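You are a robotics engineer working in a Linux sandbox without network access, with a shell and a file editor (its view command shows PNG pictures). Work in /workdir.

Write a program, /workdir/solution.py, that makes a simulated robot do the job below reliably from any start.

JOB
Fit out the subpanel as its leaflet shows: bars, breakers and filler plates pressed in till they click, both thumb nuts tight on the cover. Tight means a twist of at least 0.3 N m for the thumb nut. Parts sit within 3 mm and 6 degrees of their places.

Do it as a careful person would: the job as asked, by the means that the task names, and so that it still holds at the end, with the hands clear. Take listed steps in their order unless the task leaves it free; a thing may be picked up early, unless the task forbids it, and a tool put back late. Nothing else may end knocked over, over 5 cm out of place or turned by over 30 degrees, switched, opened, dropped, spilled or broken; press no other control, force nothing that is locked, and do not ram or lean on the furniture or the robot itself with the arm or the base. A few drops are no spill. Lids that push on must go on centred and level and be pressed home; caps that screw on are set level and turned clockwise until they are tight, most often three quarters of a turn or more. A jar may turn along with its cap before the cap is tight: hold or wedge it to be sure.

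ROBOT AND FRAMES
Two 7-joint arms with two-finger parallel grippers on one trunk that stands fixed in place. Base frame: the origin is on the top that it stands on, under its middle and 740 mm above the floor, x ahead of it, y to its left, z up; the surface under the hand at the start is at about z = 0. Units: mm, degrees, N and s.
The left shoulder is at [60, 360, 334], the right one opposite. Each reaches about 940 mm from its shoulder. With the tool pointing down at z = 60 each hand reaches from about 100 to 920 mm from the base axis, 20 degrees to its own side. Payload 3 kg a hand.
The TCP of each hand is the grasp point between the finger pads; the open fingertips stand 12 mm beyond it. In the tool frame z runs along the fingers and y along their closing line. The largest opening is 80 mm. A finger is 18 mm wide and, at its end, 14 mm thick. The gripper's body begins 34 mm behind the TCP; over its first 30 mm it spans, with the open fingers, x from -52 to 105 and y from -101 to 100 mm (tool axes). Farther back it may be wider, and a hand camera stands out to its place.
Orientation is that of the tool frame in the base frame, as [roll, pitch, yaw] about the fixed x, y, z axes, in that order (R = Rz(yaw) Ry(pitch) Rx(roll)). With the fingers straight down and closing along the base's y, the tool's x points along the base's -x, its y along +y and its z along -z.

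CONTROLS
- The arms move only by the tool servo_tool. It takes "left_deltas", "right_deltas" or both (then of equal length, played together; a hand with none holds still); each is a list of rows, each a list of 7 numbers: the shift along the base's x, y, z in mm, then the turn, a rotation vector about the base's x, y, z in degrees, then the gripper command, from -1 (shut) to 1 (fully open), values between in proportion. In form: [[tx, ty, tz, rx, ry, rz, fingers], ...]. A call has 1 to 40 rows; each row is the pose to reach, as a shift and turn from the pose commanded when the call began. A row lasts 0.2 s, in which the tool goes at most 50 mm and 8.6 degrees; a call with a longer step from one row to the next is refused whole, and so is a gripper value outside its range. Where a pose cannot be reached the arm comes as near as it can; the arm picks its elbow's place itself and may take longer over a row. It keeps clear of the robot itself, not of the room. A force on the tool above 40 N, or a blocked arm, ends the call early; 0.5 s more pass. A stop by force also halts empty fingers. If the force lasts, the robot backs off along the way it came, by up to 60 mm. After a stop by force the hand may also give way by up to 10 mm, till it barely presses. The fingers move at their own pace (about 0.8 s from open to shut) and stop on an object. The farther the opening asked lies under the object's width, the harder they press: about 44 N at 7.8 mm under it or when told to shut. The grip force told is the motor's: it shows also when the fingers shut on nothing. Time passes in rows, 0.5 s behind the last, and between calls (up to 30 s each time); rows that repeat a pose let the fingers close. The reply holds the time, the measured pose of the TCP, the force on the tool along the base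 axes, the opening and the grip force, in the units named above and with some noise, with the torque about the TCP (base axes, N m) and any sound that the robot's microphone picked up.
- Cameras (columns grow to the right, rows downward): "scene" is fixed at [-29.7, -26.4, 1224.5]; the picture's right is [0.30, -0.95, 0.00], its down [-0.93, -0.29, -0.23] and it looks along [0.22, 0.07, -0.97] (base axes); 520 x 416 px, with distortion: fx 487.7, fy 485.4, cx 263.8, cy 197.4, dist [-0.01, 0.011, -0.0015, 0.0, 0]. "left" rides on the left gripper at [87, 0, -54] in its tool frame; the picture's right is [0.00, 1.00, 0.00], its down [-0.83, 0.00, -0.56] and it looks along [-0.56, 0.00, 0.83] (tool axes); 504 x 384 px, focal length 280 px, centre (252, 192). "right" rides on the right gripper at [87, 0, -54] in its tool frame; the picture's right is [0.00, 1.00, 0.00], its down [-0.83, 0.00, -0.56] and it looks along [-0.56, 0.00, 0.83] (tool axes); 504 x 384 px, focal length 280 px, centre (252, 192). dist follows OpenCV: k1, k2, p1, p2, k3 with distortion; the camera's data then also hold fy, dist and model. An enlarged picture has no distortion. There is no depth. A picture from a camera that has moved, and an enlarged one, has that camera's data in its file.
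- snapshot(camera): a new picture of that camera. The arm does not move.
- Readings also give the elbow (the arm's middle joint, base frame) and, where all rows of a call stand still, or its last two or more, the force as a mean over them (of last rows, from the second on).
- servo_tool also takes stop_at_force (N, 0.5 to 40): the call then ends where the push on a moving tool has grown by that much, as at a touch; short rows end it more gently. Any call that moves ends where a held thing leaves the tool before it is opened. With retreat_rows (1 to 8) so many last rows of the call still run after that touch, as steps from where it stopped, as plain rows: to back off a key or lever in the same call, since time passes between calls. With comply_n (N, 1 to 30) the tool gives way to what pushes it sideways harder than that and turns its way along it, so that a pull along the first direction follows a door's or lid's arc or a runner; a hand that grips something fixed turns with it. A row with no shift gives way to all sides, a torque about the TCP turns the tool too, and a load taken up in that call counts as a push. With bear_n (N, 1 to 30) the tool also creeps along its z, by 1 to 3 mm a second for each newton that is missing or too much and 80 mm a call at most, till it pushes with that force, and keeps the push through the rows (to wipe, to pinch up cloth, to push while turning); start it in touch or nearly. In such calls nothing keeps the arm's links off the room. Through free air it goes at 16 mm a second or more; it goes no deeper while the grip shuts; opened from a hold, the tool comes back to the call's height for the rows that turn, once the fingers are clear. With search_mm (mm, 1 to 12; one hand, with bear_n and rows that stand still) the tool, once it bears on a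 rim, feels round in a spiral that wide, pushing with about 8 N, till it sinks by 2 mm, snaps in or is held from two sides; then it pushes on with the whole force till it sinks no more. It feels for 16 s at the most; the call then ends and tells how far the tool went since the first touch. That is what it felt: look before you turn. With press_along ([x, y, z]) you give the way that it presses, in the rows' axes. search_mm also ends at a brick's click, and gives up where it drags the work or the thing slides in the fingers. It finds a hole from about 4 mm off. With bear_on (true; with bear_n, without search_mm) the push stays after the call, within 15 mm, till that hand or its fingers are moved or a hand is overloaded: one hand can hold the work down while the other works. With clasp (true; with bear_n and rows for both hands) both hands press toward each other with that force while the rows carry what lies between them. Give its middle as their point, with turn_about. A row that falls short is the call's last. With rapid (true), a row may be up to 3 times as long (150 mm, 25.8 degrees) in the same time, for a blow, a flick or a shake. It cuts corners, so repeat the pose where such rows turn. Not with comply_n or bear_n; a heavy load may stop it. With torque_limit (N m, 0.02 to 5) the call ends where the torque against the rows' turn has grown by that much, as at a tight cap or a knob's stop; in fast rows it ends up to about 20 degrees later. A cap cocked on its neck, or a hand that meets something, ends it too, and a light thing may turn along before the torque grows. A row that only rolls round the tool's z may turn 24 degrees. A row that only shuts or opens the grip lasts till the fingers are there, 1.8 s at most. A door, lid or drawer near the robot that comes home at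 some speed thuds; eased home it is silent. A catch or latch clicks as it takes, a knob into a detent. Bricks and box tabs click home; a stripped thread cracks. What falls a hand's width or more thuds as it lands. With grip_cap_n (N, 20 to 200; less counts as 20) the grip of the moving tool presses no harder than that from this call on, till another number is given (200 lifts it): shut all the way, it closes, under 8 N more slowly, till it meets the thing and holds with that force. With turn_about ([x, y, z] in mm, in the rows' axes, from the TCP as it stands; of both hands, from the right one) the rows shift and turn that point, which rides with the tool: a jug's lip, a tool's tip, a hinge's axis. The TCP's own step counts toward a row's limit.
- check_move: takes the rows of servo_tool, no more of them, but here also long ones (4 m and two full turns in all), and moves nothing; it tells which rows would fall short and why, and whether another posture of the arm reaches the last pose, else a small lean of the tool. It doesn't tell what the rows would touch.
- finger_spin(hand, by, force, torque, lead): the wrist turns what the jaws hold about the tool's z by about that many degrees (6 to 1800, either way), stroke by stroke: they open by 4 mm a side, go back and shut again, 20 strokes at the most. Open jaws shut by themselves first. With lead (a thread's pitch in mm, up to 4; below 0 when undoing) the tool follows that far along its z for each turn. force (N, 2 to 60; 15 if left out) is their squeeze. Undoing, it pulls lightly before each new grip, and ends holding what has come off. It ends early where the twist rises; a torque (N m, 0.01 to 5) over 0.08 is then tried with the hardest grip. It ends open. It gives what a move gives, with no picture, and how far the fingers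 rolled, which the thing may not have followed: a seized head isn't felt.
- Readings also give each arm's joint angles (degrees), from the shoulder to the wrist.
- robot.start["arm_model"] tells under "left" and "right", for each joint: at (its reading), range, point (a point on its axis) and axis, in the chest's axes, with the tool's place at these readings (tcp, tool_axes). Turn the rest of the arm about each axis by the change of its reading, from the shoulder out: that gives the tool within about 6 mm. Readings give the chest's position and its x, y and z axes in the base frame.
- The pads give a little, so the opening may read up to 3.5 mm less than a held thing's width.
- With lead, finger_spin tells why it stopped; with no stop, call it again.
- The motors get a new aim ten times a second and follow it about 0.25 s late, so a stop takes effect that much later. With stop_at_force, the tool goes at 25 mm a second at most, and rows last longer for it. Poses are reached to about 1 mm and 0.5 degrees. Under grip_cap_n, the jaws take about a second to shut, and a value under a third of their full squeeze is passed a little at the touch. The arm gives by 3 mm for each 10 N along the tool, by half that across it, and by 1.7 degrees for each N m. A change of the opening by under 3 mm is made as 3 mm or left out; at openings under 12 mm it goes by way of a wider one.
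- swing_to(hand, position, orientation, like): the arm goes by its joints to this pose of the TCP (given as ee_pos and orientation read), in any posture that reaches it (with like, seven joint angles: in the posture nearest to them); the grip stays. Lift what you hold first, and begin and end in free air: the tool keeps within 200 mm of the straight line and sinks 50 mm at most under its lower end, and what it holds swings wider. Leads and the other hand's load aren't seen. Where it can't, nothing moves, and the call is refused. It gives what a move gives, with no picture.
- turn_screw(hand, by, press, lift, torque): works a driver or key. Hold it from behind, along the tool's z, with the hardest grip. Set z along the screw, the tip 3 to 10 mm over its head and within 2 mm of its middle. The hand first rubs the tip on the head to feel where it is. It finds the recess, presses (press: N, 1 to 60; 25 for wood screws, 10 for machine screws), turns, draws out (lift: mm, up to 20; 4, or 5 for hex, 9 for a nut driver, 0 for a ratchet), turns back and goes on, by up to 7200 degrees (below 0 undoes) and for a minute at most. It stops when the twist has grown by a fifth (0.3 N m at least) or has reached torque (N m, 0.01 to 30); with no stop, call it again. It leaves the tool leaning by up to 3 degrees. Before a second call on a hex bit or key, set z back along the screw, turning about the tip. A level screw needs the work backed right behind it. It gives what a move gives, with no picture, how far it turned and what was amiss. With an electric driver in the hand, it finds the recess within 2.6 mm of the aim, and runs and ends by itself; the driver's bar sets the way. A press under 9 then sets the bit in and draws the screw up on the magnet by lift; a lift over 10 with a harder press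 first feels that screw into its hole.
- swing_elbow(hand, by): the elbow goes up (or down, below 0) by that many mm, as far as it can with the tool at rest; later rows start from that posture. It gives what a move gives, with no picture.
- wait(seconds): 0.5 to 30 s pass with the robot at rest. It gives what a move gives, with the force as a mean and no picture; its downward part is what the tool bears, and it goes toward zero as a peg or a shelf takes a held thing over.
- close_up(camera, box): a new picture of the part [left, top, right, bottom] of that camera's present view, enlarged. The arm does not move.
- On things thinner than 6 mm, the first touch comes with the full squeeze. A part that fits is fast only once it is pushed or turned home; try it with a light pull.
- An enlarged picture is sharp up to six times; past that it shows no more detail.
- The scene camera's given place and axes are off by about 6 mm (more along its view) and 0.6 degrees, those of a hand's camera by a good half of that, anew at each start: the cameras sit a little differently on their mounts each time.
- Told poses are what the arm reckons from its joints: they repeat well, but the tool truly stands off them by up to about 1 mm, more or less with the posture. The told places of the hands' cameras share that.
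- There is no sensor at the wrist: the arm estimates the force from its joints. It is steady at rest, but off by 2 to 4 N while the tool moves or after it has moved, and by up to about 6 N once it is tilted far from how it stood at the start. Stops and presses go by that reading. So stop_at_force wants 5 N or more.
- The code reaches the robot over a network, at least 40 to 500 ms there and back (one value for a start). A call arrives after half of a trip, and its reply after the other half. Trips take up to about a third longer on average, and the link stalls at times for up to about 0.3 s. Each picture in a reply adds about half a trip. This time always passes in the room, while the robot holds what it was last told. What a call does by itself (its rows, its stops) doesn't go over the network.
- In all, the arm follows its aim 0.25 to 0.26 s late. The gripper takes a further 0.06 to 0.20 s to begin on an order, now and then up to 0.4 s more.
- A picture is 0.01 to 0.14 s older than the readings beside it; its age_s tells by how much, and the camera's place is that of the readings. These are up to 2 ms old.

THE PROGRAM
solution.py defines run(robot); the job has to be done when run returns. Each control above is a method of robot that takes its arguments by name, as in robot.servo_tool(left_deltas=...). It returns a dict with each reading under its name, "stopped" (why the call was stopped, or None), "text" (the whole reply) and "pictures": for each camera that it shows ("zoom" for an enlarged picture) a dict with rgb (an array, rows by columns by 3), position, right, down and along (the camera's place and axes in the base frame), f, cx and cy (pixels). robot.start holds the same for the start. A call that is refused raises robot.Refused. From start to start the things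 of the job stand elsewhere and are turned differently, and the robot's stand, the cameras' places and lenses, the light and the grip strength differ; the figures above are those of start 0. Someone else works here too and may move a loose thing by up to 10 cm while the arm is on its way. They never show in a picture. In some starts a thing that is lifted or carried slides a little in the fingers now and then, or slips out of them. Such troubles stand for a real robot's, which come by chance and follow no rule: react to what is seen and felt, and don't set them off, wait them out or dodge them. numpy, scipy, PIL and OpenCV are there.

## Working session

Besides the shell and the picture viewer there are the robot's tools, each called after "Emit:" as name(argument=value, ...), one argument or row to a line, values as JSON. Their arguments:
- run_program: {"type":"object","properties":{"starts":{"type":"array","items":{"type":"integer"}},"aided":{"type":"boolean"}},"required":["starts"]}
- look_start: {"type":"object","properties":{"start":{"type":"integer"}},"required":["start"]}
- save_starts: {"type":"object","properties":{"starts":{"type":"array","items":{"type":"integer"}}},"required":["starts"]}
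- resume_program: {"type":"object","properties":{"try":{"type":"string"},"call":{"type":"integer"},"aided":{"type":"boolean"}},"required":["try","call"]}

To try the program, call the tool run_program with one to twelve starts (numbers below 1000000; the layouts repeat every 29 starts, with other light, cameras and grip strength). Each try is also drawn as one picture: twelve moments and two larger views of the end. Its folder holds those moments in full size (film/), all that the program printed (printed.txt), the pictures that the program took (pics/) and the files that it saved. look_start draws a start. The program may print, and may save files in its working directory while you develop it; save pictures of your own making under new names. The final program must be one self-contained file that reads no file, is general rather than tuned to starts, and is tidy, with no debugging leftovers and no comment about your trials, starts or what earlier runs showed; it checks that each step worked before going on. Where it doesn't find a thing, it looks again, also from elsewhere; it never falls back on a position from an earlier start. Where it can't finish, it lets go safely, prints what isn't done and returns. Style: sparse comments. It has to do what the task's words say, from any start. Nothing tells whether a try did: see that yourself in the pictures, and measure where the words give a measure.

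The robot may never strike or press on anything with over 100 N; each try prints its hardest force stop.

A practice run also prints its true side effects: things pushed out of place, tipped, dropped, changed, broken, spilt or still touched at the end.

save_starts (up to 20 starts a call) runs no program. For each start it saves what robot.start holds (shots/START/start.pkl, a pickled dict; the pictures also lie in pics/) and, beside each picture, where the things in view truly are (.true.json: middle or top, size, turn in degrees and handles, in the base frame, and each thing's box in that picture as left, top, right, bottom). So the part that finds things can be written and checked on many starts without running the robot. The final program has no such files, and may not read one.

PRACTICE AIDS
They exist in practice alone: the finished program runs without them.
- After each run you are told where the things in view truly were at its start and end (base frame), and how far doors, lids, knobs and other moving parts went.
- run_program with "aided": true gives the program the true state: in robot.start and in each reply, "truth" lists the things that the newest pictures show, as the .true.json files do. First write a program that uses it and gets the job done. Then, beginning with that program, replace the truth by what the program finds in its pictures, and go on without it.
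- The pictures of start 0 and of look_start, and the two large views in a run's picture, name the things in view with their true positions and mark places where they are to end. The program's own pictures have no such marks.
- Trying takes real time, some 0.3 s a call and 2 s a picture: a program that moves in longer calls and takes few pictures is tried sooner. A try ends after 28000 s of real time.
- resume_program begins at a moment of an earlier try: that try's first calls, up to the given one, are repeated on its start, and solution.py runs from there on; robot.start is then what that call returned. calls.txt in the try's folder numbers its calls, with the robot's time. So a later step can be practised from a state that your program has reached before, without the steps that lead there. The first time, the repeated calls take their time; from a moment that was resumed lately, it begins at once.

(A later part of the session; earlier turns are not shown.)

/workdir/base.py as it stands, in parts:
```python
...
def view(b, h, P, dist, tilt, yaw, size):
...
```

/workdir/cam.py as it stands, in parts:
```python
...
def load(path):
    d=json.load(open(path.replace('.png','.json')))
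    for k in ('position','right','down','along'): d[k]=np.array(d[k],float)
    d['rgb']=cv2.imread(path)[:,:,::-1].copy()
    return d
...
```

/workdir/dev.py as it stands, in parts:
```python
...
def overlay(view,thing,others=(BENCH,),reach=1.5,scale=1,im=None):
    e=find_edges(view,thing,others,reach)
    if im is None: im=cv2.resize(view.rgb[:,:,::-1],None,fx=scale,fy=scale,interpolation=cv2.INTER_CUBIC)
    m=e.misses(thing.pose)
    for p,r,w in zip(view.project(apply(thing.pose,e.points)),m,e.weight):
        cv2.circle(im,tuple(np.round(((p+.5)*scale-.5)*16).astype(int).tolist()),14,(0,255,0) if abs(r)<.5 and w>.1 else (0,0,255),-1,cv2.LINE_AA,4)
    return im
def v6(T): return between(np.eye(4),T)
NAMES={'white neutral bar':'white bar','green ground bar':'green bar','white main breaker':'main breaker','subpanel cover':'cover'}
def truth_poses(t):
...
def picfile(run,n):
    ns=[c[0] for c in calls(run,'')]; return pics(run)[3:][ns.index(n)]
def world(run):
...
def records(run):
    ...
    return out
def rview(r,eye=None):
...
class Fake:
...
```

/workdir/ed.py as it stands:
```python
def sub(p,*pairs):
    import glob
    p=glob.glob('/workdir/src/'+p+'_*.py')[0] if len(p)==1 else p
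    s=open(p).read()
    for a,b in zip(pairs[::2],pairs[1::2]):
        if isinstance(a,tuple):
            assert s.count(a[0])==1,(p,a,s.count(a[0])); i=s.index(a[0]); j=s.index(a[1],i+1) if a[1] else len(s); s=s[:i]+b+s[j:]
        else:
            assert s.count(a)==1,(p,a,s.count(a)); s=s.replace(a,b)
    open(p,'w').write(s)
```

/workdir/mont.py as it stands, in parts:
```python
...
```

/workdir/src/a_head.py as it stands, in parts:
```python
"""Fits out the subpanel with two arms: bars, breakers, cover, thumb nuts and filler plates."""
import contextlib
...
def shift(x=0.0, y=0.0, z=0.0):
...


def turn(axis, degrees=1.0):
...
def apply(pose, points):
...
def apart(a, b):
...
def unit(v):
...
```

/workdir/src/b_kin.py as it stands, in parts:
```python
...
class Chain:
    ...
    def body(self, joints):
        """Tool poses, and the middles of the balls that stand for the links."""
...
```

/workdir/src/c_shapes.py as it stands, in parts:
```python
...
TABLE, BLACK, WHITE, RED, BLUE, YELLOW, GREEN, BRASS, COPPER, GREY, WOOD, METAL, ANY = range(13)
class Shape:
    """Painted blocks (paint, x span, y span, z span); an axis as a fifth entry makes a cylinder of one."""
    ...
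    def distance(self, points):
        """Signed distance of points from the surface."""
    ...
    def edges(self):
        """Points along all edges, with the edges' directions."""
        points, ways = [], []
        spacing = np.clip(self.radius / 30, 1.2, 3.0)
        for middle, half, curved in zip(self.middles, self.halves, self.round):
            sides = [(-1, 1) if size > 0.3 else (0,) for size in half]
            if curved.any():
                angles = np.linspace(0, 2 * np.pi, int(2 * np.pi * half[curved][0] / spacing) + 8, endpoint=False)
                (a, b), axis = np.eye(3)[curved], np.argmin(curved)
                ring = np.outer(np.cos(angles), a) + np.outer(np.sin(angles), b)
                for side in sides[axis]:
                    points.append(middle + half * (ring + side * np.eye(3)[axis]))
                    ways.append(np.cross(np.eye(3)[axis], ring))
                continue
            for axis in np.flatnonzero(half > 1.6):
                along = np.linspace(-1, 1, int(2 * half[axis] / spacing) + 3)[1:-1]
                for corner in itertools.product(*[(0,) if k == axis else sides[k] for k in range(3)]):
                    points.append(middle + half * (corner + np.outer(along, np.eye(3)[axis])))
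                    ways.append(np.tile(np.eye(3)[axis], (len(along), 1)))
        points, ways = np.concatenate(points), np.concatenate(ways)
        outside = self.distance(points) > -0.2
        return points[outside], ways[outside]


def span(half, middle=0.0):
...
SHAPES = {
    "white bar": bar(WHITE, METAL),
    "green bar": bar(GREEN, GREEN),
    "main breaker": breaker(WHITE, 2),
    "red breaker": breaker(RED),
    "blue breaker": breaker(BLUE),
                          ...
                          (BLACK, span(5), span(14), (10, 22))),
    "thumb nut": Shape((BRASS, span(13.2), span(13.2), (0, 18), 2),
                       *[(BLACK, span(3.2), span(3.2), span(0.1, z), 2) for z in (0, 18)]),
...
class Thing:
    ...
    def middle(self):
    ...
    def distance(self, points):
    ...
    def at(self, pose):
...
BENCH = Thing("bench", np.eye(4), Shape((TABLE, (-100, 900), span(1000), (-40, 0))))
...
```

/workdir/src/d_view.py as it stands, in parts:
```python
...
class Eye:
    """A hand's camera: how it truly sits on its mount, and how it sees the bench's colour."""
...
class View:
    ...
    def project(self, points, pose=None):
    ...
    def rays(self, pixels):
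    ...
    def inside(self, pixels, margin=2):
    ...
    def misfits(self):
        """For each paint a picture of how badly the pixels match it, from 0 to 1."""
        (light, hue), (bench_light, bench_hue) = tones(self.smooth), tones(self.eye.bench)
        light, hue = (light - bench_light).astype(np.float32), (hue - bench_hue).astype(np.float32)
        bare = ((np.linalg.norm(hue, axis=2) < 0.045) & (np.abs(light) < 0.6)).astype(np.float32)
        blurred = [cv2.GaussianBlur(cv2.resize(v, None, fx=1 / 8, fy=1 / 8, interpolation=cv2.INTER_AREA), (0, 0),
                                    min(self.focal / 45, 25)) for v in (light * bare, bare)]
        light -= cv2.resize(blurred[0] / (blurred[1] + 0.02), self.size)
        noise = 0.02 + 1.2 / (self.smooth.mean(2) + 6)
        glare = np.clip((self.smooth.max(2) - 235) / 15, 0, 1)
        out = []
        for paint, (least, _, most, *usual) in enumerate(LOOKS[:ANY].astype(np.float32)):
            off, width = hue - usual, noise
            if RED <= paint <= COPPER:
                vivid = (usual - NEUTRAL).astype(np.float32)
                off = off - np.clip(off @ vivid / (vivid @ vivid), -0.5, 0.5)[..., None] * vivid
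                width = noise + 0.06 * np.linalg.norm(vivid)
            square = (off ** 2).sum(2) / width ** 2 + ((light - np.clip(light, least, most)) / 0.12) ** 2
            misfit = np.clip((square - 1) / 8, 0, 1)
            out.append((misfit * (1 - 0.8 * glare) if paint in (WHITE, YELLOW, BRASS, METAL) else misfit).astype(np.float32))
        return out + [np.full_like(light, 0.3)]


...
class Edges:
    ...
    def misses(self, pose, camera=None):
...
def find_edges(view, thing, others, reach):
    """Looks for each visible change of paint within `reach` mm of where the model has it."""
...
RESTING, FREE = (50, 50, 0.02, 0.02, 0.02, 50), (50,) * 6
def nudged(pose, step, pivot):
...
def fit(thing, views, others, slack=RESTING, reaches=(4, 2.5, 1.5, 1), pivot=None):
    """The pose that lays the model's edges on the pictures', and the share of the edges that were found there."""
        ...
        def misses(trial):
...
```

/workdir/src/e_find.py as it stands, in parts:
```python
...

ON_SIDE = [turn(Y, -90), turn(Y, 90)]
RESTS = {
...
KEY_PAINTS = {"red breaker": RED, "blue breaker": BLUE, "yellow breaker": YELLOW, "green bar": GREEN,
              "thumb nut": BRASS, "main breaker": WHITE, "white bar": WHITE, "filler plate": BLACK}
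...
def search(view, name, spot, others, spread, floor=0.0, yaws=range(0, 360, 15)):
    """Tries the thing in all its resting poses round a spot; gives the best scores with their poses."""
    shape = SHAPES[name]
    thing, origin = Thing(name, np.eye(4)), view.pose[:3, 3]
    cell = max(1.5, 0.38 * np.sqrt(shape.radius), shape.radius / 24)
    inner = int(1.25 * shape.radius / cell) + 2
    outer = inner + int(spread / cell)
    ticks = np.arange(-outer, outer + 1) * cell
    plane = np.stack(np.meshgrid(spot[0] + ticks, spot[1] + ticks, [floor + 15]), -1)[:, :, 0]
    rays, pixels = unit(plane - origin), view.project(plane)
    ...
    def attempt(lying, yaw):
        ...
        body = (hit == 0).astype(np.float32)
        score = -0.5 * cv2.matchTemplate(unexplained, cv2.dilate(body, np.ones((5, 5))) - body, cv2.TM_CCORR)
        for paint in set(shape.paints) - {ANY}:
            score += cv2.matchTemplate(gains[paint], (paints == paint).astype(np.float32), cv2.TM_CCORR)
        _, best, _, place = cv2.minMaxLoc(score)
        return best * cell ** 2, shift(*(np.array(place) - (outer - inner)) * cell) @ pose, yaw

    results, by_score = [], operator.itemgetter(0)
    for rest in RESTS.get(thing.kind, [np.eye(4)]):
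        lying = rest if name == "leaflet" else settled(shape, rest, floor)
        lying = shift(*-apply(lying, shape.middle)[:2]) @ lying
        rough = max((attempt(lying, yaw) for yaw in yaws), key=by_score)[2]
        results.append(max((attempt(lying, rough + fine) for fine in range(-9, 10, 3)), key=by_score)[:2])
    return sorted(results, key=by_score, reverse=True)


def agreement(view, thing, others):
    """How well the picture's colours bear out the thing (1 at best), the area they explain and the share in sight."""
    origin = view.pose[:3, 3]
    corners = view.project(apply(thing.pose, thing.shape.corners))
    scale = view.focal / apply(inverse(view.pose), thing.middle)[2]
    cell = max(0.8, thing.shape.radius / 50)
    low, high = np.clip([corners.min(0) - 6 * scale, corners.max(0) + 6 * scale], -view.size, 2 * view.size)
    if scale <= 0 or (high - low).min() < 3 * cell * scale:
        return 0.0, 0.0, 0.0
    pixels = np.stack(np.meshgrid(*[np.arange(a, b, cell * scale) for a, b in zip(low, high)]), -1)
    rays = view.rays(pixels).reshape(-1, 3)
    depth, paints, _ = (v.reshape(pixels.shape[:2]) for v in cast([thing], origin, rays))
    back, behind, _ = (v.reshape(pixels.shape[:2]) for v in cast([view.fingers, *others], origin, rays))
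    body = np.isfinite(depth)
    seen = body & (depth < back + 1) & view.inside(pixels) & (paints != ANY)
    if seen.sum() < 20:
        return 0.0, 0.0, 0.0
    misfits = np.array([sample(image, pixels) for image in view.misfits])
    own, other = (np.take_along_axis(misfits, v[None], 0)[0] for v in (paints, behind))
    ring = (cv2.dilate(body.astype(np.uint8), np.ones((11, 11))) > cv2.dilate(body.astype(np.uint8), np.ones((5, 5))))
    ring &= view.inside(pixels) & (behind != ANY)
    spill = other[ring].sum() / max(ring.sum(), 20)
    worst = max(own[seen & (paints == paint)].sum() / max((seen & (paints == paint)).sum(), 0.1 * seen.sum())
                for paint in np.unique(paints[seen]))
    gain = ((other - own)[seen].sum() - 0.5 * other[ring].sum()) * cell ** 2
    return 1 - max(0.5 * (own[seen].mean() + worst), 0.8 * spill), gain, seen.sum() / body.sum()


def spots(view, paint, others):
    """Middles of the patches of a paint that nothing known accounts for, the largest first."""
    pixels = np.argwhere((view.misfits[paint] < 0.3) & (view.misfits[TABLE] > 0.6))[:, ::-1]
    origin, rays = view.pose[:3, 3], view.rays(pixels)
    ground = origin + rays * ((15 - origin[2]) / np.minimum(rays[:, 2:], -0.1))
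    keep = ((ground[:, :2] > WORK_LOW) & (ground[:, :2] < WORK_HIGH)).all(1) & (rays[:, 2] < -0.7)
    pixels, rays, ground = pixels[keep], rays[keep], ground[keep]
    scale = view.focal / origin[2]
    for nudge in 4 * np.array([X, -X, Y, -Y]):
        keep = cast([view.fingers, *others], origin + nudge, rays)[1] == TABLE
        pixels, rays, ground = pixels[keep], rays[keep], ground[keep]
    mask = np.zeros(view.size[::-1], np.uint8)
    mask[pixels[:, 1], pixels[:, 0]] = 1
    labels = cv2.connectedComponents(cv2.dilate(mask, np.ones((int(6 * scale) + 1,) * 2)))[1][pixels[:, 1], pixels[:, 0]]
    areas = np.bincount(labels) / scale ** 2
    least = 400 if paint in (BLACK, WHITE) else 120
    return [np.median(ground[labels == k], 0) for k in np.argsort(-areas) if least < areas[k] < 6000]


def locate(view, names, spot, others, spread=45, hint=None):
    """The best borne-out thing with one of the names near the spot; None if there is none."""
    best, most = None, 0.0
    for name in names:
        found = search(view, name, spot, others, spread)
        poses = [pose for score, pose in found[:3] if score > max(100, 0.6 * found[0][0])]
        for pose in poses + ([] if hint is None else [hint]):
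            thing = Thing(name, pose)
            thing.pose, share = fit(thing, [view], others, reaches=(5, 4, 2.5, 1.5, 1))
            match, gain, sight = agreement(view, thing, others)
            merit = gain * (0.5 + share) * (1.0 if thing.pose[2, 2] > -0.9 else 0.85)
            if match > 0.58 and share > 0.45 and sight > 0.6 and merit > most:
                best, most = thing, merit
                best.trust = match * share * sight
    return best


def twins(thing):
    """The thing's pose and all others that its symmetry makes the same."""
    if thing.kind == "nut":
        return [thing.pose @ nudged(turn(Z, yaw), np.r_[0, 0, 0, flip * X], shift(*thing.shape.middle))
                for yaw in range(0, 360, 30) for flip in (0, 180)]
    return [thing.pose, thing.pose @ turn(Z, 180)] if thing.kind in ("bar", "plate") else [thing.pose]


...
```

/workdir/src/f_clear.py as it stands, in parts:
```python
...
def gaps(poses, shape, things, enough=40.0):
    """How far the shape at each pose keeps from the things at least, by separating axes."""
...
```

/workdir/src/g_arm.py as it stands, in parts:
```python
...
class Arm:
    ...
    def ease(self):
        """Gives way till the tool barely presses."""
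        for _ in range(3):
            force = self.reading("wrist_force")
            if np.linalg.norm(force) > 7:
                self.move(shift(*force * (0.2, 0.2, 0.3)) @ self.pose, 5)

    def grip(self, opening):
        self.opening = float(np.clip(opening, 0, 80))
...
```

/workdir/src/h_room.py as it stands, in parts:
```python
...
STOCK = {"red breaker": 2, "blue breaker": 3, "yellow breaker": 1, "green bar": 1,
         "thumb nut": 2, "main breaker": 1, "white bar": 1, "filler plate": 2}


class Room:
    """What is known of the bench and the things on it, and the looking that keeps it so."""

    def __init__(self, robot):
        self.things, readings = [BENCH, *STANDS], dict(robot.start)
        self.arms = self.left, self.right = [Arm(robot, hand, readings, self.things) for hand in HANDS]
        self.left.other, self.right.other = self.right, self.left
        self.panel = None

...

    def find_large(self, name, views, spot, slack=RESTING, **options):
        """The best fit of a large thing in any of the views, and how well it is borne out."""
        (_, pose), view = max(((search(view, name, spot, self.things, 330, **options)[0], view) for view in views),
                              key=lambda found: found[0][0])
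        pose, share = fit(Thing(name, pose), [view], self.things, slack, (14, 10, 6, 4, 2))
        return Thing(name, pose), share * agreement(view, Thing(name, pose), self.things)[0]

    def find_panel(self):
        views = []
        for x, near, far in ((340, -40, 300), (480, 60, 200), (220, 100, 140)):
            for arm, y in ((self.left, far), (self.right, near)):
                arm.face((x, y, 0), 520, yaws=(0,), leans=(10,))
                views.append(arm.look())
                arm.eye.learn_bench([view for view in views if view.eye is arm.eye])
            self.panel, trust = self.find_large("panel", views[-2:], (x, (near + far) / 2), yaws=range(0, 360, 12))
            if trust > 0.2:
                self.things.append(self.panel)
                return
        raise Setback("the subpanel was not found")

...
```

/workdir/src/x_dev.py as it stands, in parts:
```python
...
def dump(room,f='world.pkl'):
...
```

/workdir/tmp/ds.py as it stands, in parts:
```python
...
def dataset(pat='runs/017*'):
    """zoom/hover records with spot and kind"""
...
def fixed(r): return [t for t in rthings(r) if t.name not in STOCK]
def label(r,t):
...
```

```bash
cd /workdir && export OMP_NUM_THREADS=1; python3 - <<'E'
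from ed import sub
sub('d','''                width = noise + 0.06 * np.linalg.norm(vivid)
''','''                width = noise + 0.06 * np.linalg.norm(vivid)
            elif paint == BLACK:
                width = noise + 0.15 * np.maximum(0, -0.5 - light) + 0.4 * np.maximum(0, -1.2 - light)
''')
sub('e',('    ring = (cv2.dilate(body','def spots'),'''    # Upright faces are lit by the bench and take on its colour.
    height = np.where(body, depth, 0) * rays[:, 2].reshape(body.shape)
    own = np.where(np.hypot(*np.gradient(height)) > 0.4 * cell, np.minimum(own, misfits[TABLE] + 0.1), own)
    ring = (cv2.dilate(body.astype(np.uint8), np.ones((11, 11))) > cv2.dilate(body.astype(np.uint8), np.ones((5, 5))))
    ring &= view.inside(pixels) & (behind != ANY)
    spill = other[ring].sum() / max(ring.sum(), 20)
    worst = max(own[seen & (paints == paint)].sum() / max((seen & (paints == paint)).sum(), 0.1 * seen.sum())
                for paint in np.unique(paints[seen]))
    gain = ((other - own)[seen].sum() - 0.5 * other[ring].sum()) * cell ** 2
    global FEAT; FEAT = own[seen].mean(), worst, spill, (other - own)[seen].mean()
    return 1 - max(0.5 * (own[seen].mean() + worst), 0.8 * spill), gain, seen.sum() / body.sum()


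''')
E
cat > tmp/t3.py <<'E'
from ds import *
import dev
from multiprocessing import Pool
def work(r):
    v=rview(r); oth=fixed(r); out=[]
    for name in STOCK:
        k=KEY_PAINTS[name]; scale=v.focal/np.linalg.norm(v.pose[:3,3]-r['spot'])
        if ((v.misfits[k]<.3)&(v.misfits[TABLE]>.6)).sum()/scale**2<100: continue
        found=search(v,name,r['spot'],oth,40)
        for score,pose in found[:3]:
            if score>max(100,.6*found[0][0]):
                t=Thing(name,pose); t.pose,share=fit(t,[v],oth,reaches=(5,4,2.5,1.5,1)); out.append((name,t.pose,score,share))
    return out
if __name__=='__main__':
    D=dataset()
    with Pool(2) as p: C=p.map(work,D,8)
    pickle.dump((D,C),open('cands.pkl','wb'))
E
cd tmp && time python3 t3.py
```

```text
real	8m55.096s
user	17m34.472s
sys	0m2.225s
```

```bash
cd /workdir && export OMP_NUM_THREADS=1
cat > tmp/t4.py <<'E'
from ds import *
import dev
from multiprocessing import Pool
def crisp(v,t,oth):
    e=find_edges(v,t,oth,3)
    if not len(e.points): return 0,0
    ok=np.abs(e.misses(t.pose))<np.maximum(.8,.9/e.scale)
    return (ok&(e.weight>.1)).mean(),(ok*e.weight).mean()
def work(a):
    i,r,c=a; v=rview(r); oth=fixed(r); out=[]
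    for name,pose,score,share in c:
        t=Thing(name,pose); m,g,s=agreement(v,t,oth)
        out.append(dict(i=i,name=name,pose=pose,ok=label(r,t),share=share,match=m,gain=g,sight=s,f=dev.FEAT if s else (1,1,1,0),c=crisp(v,t,oth),d=np.linalg.norm((t.middle-r['spot'])[:2])))
    return out
if __name__=='__main__':
    D,C=pickle.load(open('cands.pkl','rb'))
    with Pool(2) as p: F=p.map(work,[(i,r,c) for i,(r,c) in enumerate(zip(D,C))],8)
    pickle.dump(F,open('feat.pkl','wb'))
E
cat > tmp/t5.py <<'E'
from ds import *
D,C=pickle.load(open('cands.pkl','rb')); F=pickle.load(open('feat.pkl','rb'))
for kind in ('breaker','bar','plate','nut'):
    T=[];N=[];miss=0
    for r,fs in zip(D,F):
        tr=[u for u in r['truth'] if np.linalg.norm((u['centre']-r['spot'])[:2])<8 and u['name'].endswith(kind)]
        g=[f for f in fs if f['ok'] and f['d']<12 and f['name'].endswith(kind)]
        if g: T.append(max(g,key=lambda f:f['gain']*(.5+f['share'])))
        elif tr: miss+=1; print('  miss',r['file'][13:],r['kind'],tr[0]['name'],tr[0]['centre'])
        good=[Thing(f['name'],f['pose']) for f in fs if f['ok'] and f['match']>.5]
        N+=[f for f in fs if not f['ok'] and f['name'].endswith(kind) and f['sight']>.6 and f['match']>.45 and all(t.distance(Thing(f['name'],f['pose']).middle)>12 for t in good)]
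    for nm,S,pc in (('true',T,[0,2,10,50]),('false',N,[50,90,98,100])):
        if S:
            a=np.array([[f['match'],f['share'],*f['c'],f['f'][3],f['match']*f['c'][0]] for f in S]); print(kind,nm,len(S),*np.percentile(a,pc,0).T)
E
cd tmp && time python3 t4.py && python3 t5.py | sed -E 's/  */ /g; s/\[ /[/g; s/([ []|-)0\./\1./g'
```

```text
 miss /017_start2/pics/247_zoom.png HOVER white main breaker [220.0, -207.0, 25.0]
 miss /017_start2/pics/251_zoom.png HOVER blue breaker [241.0, -349.0, 12.0]
 miss /017_start3/pics/228_zoom.png HOVER blue breaker [263.0, -355.0, 12.0]
 miss /017_start7/pics/189_zoom.png HOVER blue breaker [224.0, -117.0, 12.0]
 miss /017_start8/pics/185_zoom.png ZOOM blue breaker [362.0, -299.0, 12.0]
 miss /017_start9/pics/108_zoom.png ZOOM yellow breaker [497.0, 42.0, 12.0]
breaker true 236 [.36 .64 .84 .93] [.63 .7 .78 .87] [.45 .73 .78 .9 ] [.43 .71 .77 .89] [.24 .47 .71 .86] [.27 .52 .67 .83]
breaker false 341 [.52 .64 .73 .98] [.36 .63 .77 .91] [.33 .62 .77 .92] [.31 .62 .76 .92] [.39 .59 .67 .88] [.17 .36 .47 .9 ]
 miss /017_start2/pics/139_zoom.png ZOOM white neutral bar [441.0, 200.0, 7.0]
bar true 57 [.53 .63 .71 .83] [.31 .48 .61 .9 ] [.26 .49 .59 .87] [.18 .37 .41 .59] [.36 .55 .74 .87] [.17 .43 .49 .66]
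bar false 162 [.61 .74 .81 .89] [.29 .57 .67 .77] [.26 .5 .61 .69] [.21 .4 .57 .63] [.74 .87 .93 .96] [.16 .3 .38 .53]
 miss /017_start2/pics/156_zoom.png ZOOM filler plate [317.0, -147.0, 11.0]
plate true 71 [.46 .88 .97 .99] [.84 .86 .91 1. ] [.71 .79 .9 1. ] [.71 .78 .9 .99] [.54 .65 .82 .91] [.46 .71 .86 .98]
plate false 39 [.64 .9 .94 .96] [.42 .65 .74 .79] [.4 .69 .73 .74] [.32 .68 .73 .73] [.54 .88 .89 .9 ] [.28 .44 .49 .52]
nut true 68 [.25 .5 .68 .84] [.76 .76 .78 .86] [.69 .7 .71 .77] [.49 .52 .52 .56] [.2 .44 .83 .92] [.18 .38 .52 .64]
nut false 21 [.6 .76 .8 .81] [.28 .97 1. 1. ] [.26 1. 1. 1. ] [.15 .6 .6 .6 ] [.54 .73 .82 .83] [.14 .71 .74 .75]
real	1m27.131s
user	2m46.660s
sys	0m3.634s
```

```bash
cd /workdir/tmp && export OMP_NUM_THREADS=1; cat > t6.py <<'E'
from ds import *
D,C=pickle.load(open('cands.pkl','rb')); F=pickle.load(open('feat.pkl','rb'))
ims=[]
def add(r,f,txt):
    v=rview(r); im=overlay(v,Thing(f['name'],f['pose']),fixed(r)) if f else v.rgb[:,:,::-1].copy()
    cv2.putText(im,txt,(3,28),0,.9,(0,255,255),2); ims.append(cv2.resize(im,None,fx=.5,fy=.5,interpolation=cv2.INTER_AREA))
tr=lambda f:f['match']*f['c'][0]
for r,fs in zip(D,F):
    u=[u for u in r['truth'] if np.linalg.norm((u['centre']-r['spot'])[:2])<8 and NAMES.get(u['name'],u['name']) in STOCK]
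    c=[f for f in fs if tr(f)>.38 and f['sight']>.5 and Thing(f['name'],f['pose']).distance(r['spot'])<8]
    b=max(c,key=lambda f:f['gain']*(.5+f['share']),default=None)
    if b and not b['ok']: add(r,b,f"F {b['name']} {b['match']:.2f} {b['c'][0]:.2f} z{b['pose'][2,2]:.1f}")
    elif u and not b:
        g=max([f for f in fs if f['ok'] and f['d']<12],key=tr,default=None)
        add(r,g,f"M {g['match']:.2f} {g['c'][0]:.2f} s{g['sight']:.2f}" if g else 'M '+r['kind'])
print(len(ims)); ims=ims[:30]; ims+=[ims[0]*0]*(-len(ims)%6)
cv2.imwrite('a.png',np.vstack([np.hstack(ims[i:i+6]) for i in range(0,len(ims),6)]))
E
python3 t6.py
```

```text
41
```

View /workdir/tmp/a.png

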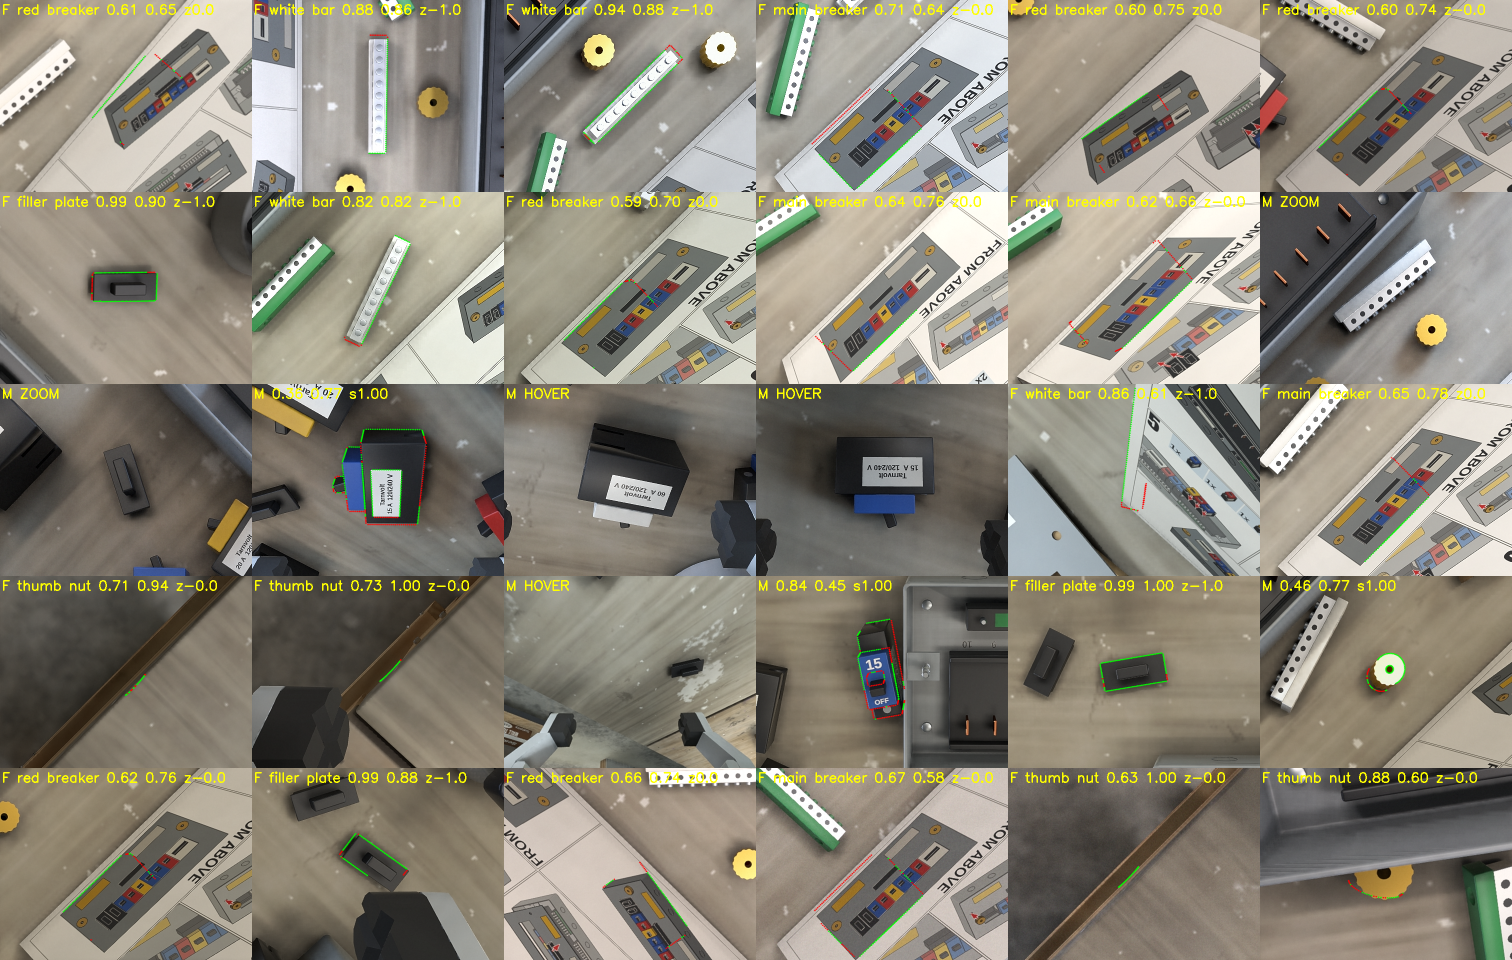

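```bash
cd /workdir && export OMP_NUM_THREADS=1; cat > tmp/t7.py <<'E'
from ds import *
from scipy.spatial import ConvexHull
run='/workdir/runs/016_start0'; T,E,w=world(run)
v=View(load(picfile(run,552)),E['r'])
ims=[]
for h,rr in ((6,6.5),(7,7),(8,7)):
    sh=Shape((BRASS,span(13.2),span(13.2),(h,18),2),(METAL,span(rr),span(rr),(0,h),2),*[(BLACK,span(3.2),span(3.2),span(.1,z),2) for z in (0,18)])
    t=Thing('thumb nut',shift(550,-74,18)@turn(X,180),sh); t.pose,s=fit(t,[v],[BENCH]); print(s,t.middle)
    im=overlay(v,t,scale=3); c=(v.project(t.middle)*3).astype(int); ims.append(im[c[1]-220:c[1]+200,c[0]-210:c[0]+210])
cv2.imwrite('a.png',np.hstack(ims))
SHAPES['thumb nut']=Shape((BRASS,span(13.2),span(13.2),(7,18),2),(BRASS,span(7),span(7),(0,7),2))
for n in ('red breaker','main breaker','filler plate','thumb nut','white bar'):
    s=SHAPES[n]; m,hf,_=s.solids; cog=(m*hf.prod(1)[:,None]).sum(0)/hf.prod(1).sum()
    P=np.concatenate([s.edges[0]]+[a+b*np.array(list(itertools.product((-1,1),repeat=3))) for a,b,c in zip(*s.solids) if not c.any()]); P=P[ConvexHull(P).vertices]-cog
    U=unit(np.random.default_rng(0).normal(size=(1500,3)))
    for st in np.geomspace(.03,.001,600):
        p=P[(U@P.T).argmin(1)]; U=unit(U+st*unit(p-U*(p*U).sum(1,keepdims=True)))
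    if n=='thumb nut': U=np.c_[np.hypot(U[:,0],U[:,1]),0*U[:,0],U[:,2]]
    k,c=np.unique((U*10).round()+0.,axis=0,return_counts=True); print(n,[(U[((U*10).round()==a).all(1)].mean(0).round(2).tolist(),int(b/15)) for a,b in zip(k,c) if b>12])
E
cd tmp; python3 t7.py
```

```text
0.7123287671232876 [550.33 -74.05   9.  ]
0.8137931034482758 [550.41 -73.97   9.  ]
0.7122302158273381 [550.41 -73.89   9.  ]
red breaker [([-1.0, 0.0, 0.0], 37), ([-0.0, -1.0, -0.0], 4), ([0.0, -0.68, -0.73], 2), ([0.0, -0.42, -0.91], 3), ([0.0, -0.0, 1.0], 10), ([0.0, 0.68, -0.73], 4), ([-0.0, 1.0, 0.0], 5), ([1.0, 0.0, -0.0], 32)]
main breaker [([-1.0, 0.0, -0.0], 24), ([0.0, -1.0, -0.0], 8), ([0.0, -0.68, -0.73], 4), ([0.0, -0.42, -0.91], 6), ([0.0, -0.0, 1.0], 19), ([0.0, 0.68, -0.73], 8), ([-0.0, 1.0, -0.0], 8), ([1.0, 0.0, -0.0], 20)]
filler plate [([-1.0, -0.0, -0.0], 2), ([-0.98, -0.0, 0.18], 7), ([-0.85, 0.0, -0.52], 14), ([-0.0, -0.0, -1.0], 16), ([0.0, -0.0, 1.0], 32), ([0.85, -0.0, -0.53], 12), ([1.0, 0.0, -0.0], 2), ([0.98, 0.0, 0.18], 6)]
thumb nut [([0.0, 0.0, -1.0], 26), ([0.0, 0.0, 1.0], 7), ([0.75, 0.0, 0.66], 28), ([1.0, 0.0, -0.0], 37)]
white bar [([-0.99, -0.0, -0.17], 0), ([-0.0, -0.98, -0.21], 12), ([-0.0, -1.0, -0.09], 0), ([-0.0, -1.0, -0.01], 10), ([0.0, -0.92, -0.4], 0), ([0.0, -0.8, -0.59], 1), ([-0.0, 0.0, -1.0], 6), ([-0.0, -0.0, 1.0], 16), ([0.0, 0.87, -0.49], 0), ([0.0, 0.98, -0.21], 16), ([-0.0, 1.0, -0.0], 9), ([0.99, 0.0, -0.17], 1)]
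```

View /workdir/tmp/a.png

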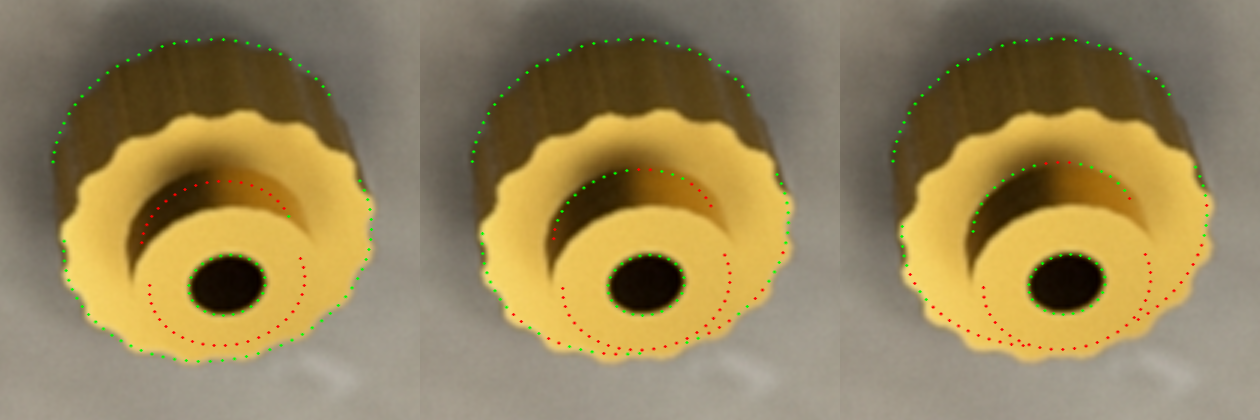

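```bash
cd /workdir && export OMP_NUM_THREADS=1; python3 - <<'E'
from ed import sub
sub('c','Shape((BRASS, span(13.2), span(13.2), (0, 18), 2),','Shape((BRASS, span(13.2), span(13.2), (6, 18), 2), (BRASS, span(8), span(8), (0, 6), 2),',
'''                    ways.append(np.cross(np.eye(3)[axis], ring))
''','''                    ways.append(np.cross(np.eye(3)[axis], ring))
                for along in np.linspace(-1, 1, int(2 * half[axis] / spacing) + 1)[1:-1]:
                    points.append(middle + half * (ring[::4] + along * np.eye(3)[axis]))
                    ways.append(np.tile(np.eye(3)[axis], (len(points[-1]), 1)))
''')
sub('d','''        bare = ((np.linalg.norm(hue, axis=2) < 0.045) & (np.abs(light) < 0.6)).astype(np.float32)
''','''        for _ in range(3):
            bare = (np.linalg.norm(hue, axis=2) < 0.045) & (light > -1.2) & (light < 0.6)
            if bare.mean() > 0.2:
                hue -= hue[bare].mean(0)
        bare = bare.astype(np.float32)
''',
'''        return out + [''','''        out[BRASS] = np.minimum(out[BRASS], out[WHITE] + 0.4)
        return out + [''')
sub('e',('ON_SIDE =','KEY_PAINTS'),'''# How things come to rest, and how likely each way is.
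RESTS = {
    "breaker": [(np.eye(4), 1), (turn(Y, -90), 1), (turn(Y, 90), 1), *[(turn(X, angle), 0.85) for angle in (90, -90, 137, -137, -155)]],
    "bar": [(np.eye(4), 1), (turn(X, 102), 1), (turn(X, 180), 0.75)],
    "plate": [(np.eye(4), 1), (turn(Y, 80), 0.9), (turn(Y, 122), 0.9), (turn(Y, 180), 0.8)],
    "nut": [(np.eye(4), 1), *[(turn(X, angle), 0.9) for angle in (90, 49, 180)]],
    "leaflet": [(turn(X, 62), 1)],
}
''','for rest in RESTS.get(thing.kind, [np.eye(4)]):','for rest, odds in RESTS.get(thing.kind, [(np.eye(4), 1)]):',
'''        results.append(max((attempt(lying, rough + fine) for fine in range(-9, 10, 3)), key=by_score)[:2])
''','''        score, pose, _ = max((attempt(lying, rough + fine) for fine in range(-9, 10, 3)), key=by_score)
        results.append((score * odds, pose, odds))
''','gives the best scores with their poses.','gives the best scores with their poses and odds.',
'    global FEAT; FEAT = own[seen].mean(), worst, spill, (other - own)[seen].mean()\n','',
('def locate(','def twins'),'''def judged(view, name, pose, others):
    """The thing fitted from that pose, with how far it can be trusted and how much of the picture it explains."""
    thing, fits = Thing(name, pose), []
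    for yaw in (0, 8, -8):
        guess = thing.at(nudged(pose, np.r_[0, 0, 0, yaw * Z], shift(*thing.middle)))
        fits.append(fit(guess, [view], others, reaches=(5, 4, 2.5, 1.5, 1)))
        if not 0.4 < fits[0][1] < 0.7:
            break
    thing.pose, share = max(fits, key=operator.itemgetter(1))
    match, gain, sight = agreement(view, thing, others)
    possible = gaps(thing.pose[None], thing.shape, others)[0] > -7
    thing.trust = match * share * min(1, sight / 0.8) * possible
    return thing, gain * (0.5 + share) * match


def locate(view, names, spot, others, spread=45, hint=None):
    """The best borne-out thing with one of the names near the spot; None if there is none."""
    best, most = None, 0.0
    for name in names:
        found = search(view, name, spot, others, spread)
        guesses = [(pose, odds) for score, pose, odds in found[:4] if score > max(50, 0.6 * found[0][0])]
        for pose, odds in guesses + ([] if hint is None else [(hint, 1.05)]):
            thing, merit = judged(view, name, pose, others)
            if thing.trust > (0.3 if pose is hint else 0.42) and merit * odds > most:
                best, most = thing, merit * odds
    return best


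''',
('''        return [thing.pose @ nudged(turn(Z, yaw)''','    return [thing.pose, thing'),'''        return [thing.pose @ turn(Z, yaw) for yaw in range(0, 360, 30)]
''')
sub('h',('    def find_large','    def find_panel'),'''    def find_large(self, name, views, spot, spread, slack=RESTING, **options):
        """The best fit of a large thing to the views, with how well they bear it out as its trust."""
        found = []
        for view in views:
            thing = Thing(name, search(view, name, spot, self.things, spread, **options)[0][1])
            thing.pose = search(view, name, thing.middle, self.things, 60, **options)[0][1]
            thing.pose, share = fit(thing, views, self.things, slack, (20, 14, 10, 6, 4, 3))
            thing.trust = share * max(agreement(seen, thing, self.things)[0] for seen in views)
            found.append(thing)
        return max(found, key=TRUST)

''','class Room:','TRUST = operator.attrgetter("trust")\n\n\nclass Room:')
sub('h','"filler plate": 2}\n\n\nTRUST','"filler plate": 2}\nTRUST')
E
cat > tmp/t8.py <<'E'
from ds import *
from multiprocessing import Pool
def work(run):
    R=records(run); T,E,w=world(run); out=[run[-3:]]
    room=Room(Fake(0))
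    def err(t):
        c=[v for k,v in w['truth'].items() if k!='last' and k[0]==t.name]
        if not c: return t.name,'?'
        m=apply(t.pose,(0,150,0)) if t.name=='leaflet' else t.middle
        return f"{t.name} {np.linalg.norm((m-c[0]['centre'])[:2]):.0f}mm {(v6(t.pose@turn(X,-62*(t.name=='leaflet')))[5]-c[0]['yaw']+90)%180-90:.0f}d t{t.trust:.2f} |"
    V=lambda rs:[rview(r,E[r['hand'][0]]) for r in rs]
    raw=[Eye(),Eye()]; raw[0].bench=E['l'].bench; raw[1].bench=E['r'].bench
    p=room.find_large('panel',[rview(r,e) for r,e in zip(R[:2],raw)],(340,130),330,yaws=range(0,360,12)); out.append(f'panel {apart(p.pose,T[0].pose)[0]:.0f} t{p.trust:.2f} |')
    room.things.append(T[0])
    t=room.find_large('leaflet',V([r for r in R if r['who'].startswith('look<run')][:2]),(700,T[0].middle[1]+40),200,yaws=range(-110,-69,10)); out.append(err(t)); room.things.append(t)
    room.things+=[t for t in T if t.name=='cover']; out.append(err(room.things[-1]))
    t=room.find_large('rest',V([r for r in R if 'find_cover' in r['who']][-3:]),room.things[-1].middle,150); out.append(err(t))
    return ' '.join(map(str,out))
if __name__=='__main__':
    with Pool(2) as p: print('\n'.join(p.map(work,sorted(glob.glob('/workdir/runs/017*')))))
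E
cd tmp; time python3 t8.py
```

```text
t10 panel 4 t0.37 | leaflet 24mm -0d t0.38 | leaflet 24mm -0d t0.38 | rest 414mm 71d t0.00 |
t12 panel 2 t0.37 | leaflet 25mm -0d t0.36 | cover 1mm -0d t1.00 | rest 1mm -0d t0.34 |
t13 panel 4 t0.29 | leaflet 24mm -0d t0.40 | cover 0mm -0d t1.00 | rest 1mm 1d t0.18 |
t17 panel 7 t0.28 | leaflet 26mm -0d t0.41 | cover 0mm -0d t1.00 | rest 1mm -0d t0.25 |
t19 panel 2 t0.43 | leaflet 24mm -0d t0.40 | cover 1mm 0d t1.00 | rest 1mm -0d t0.25 |
rt2 panel 4 t0.23 | leaflet 351mm -30d t0.10 | leaflet 351mm -30d t0.10 | rest 619mm 84d t0.00 |
rt3 panel 4 t0.31 | leaflet 26mm -0d t0.44 | leaflet 26mm -0d t0.44 | rest 461mm 27d t0.00 |
rt5 panel 2 t0.37 | leaflet 26mm 0d t0.46 | cover 2mm -0d t1.00 | rest 2mm -0d t0.33 |
rt6 panel 3 t0.34 | leaflet 27mm -0d t0.39 | cover 1mm -1d t1.00 | rest 2mm -0d t0.30 |
rt7 panel 22 t0.29 | leaflet 25mm -0d t0.39 | cover 0mm 1d t1.00 | rest 1mm -0d t0.25 |
rt8 panel 1 t0.20 | leaflet 24mm -0d t0.44 | leaflet 24mm -0d t0.44 | rest 389mm 59d t0.00 |
rt9 panel 5 t0.31 | leaflet 26mm -0d t0.43 | cover 1mm -0d t1.00 | rest 2mm -0d t0.36 |
real	0m33.252s
user	1m1.440s
sys	0m1.792s
```

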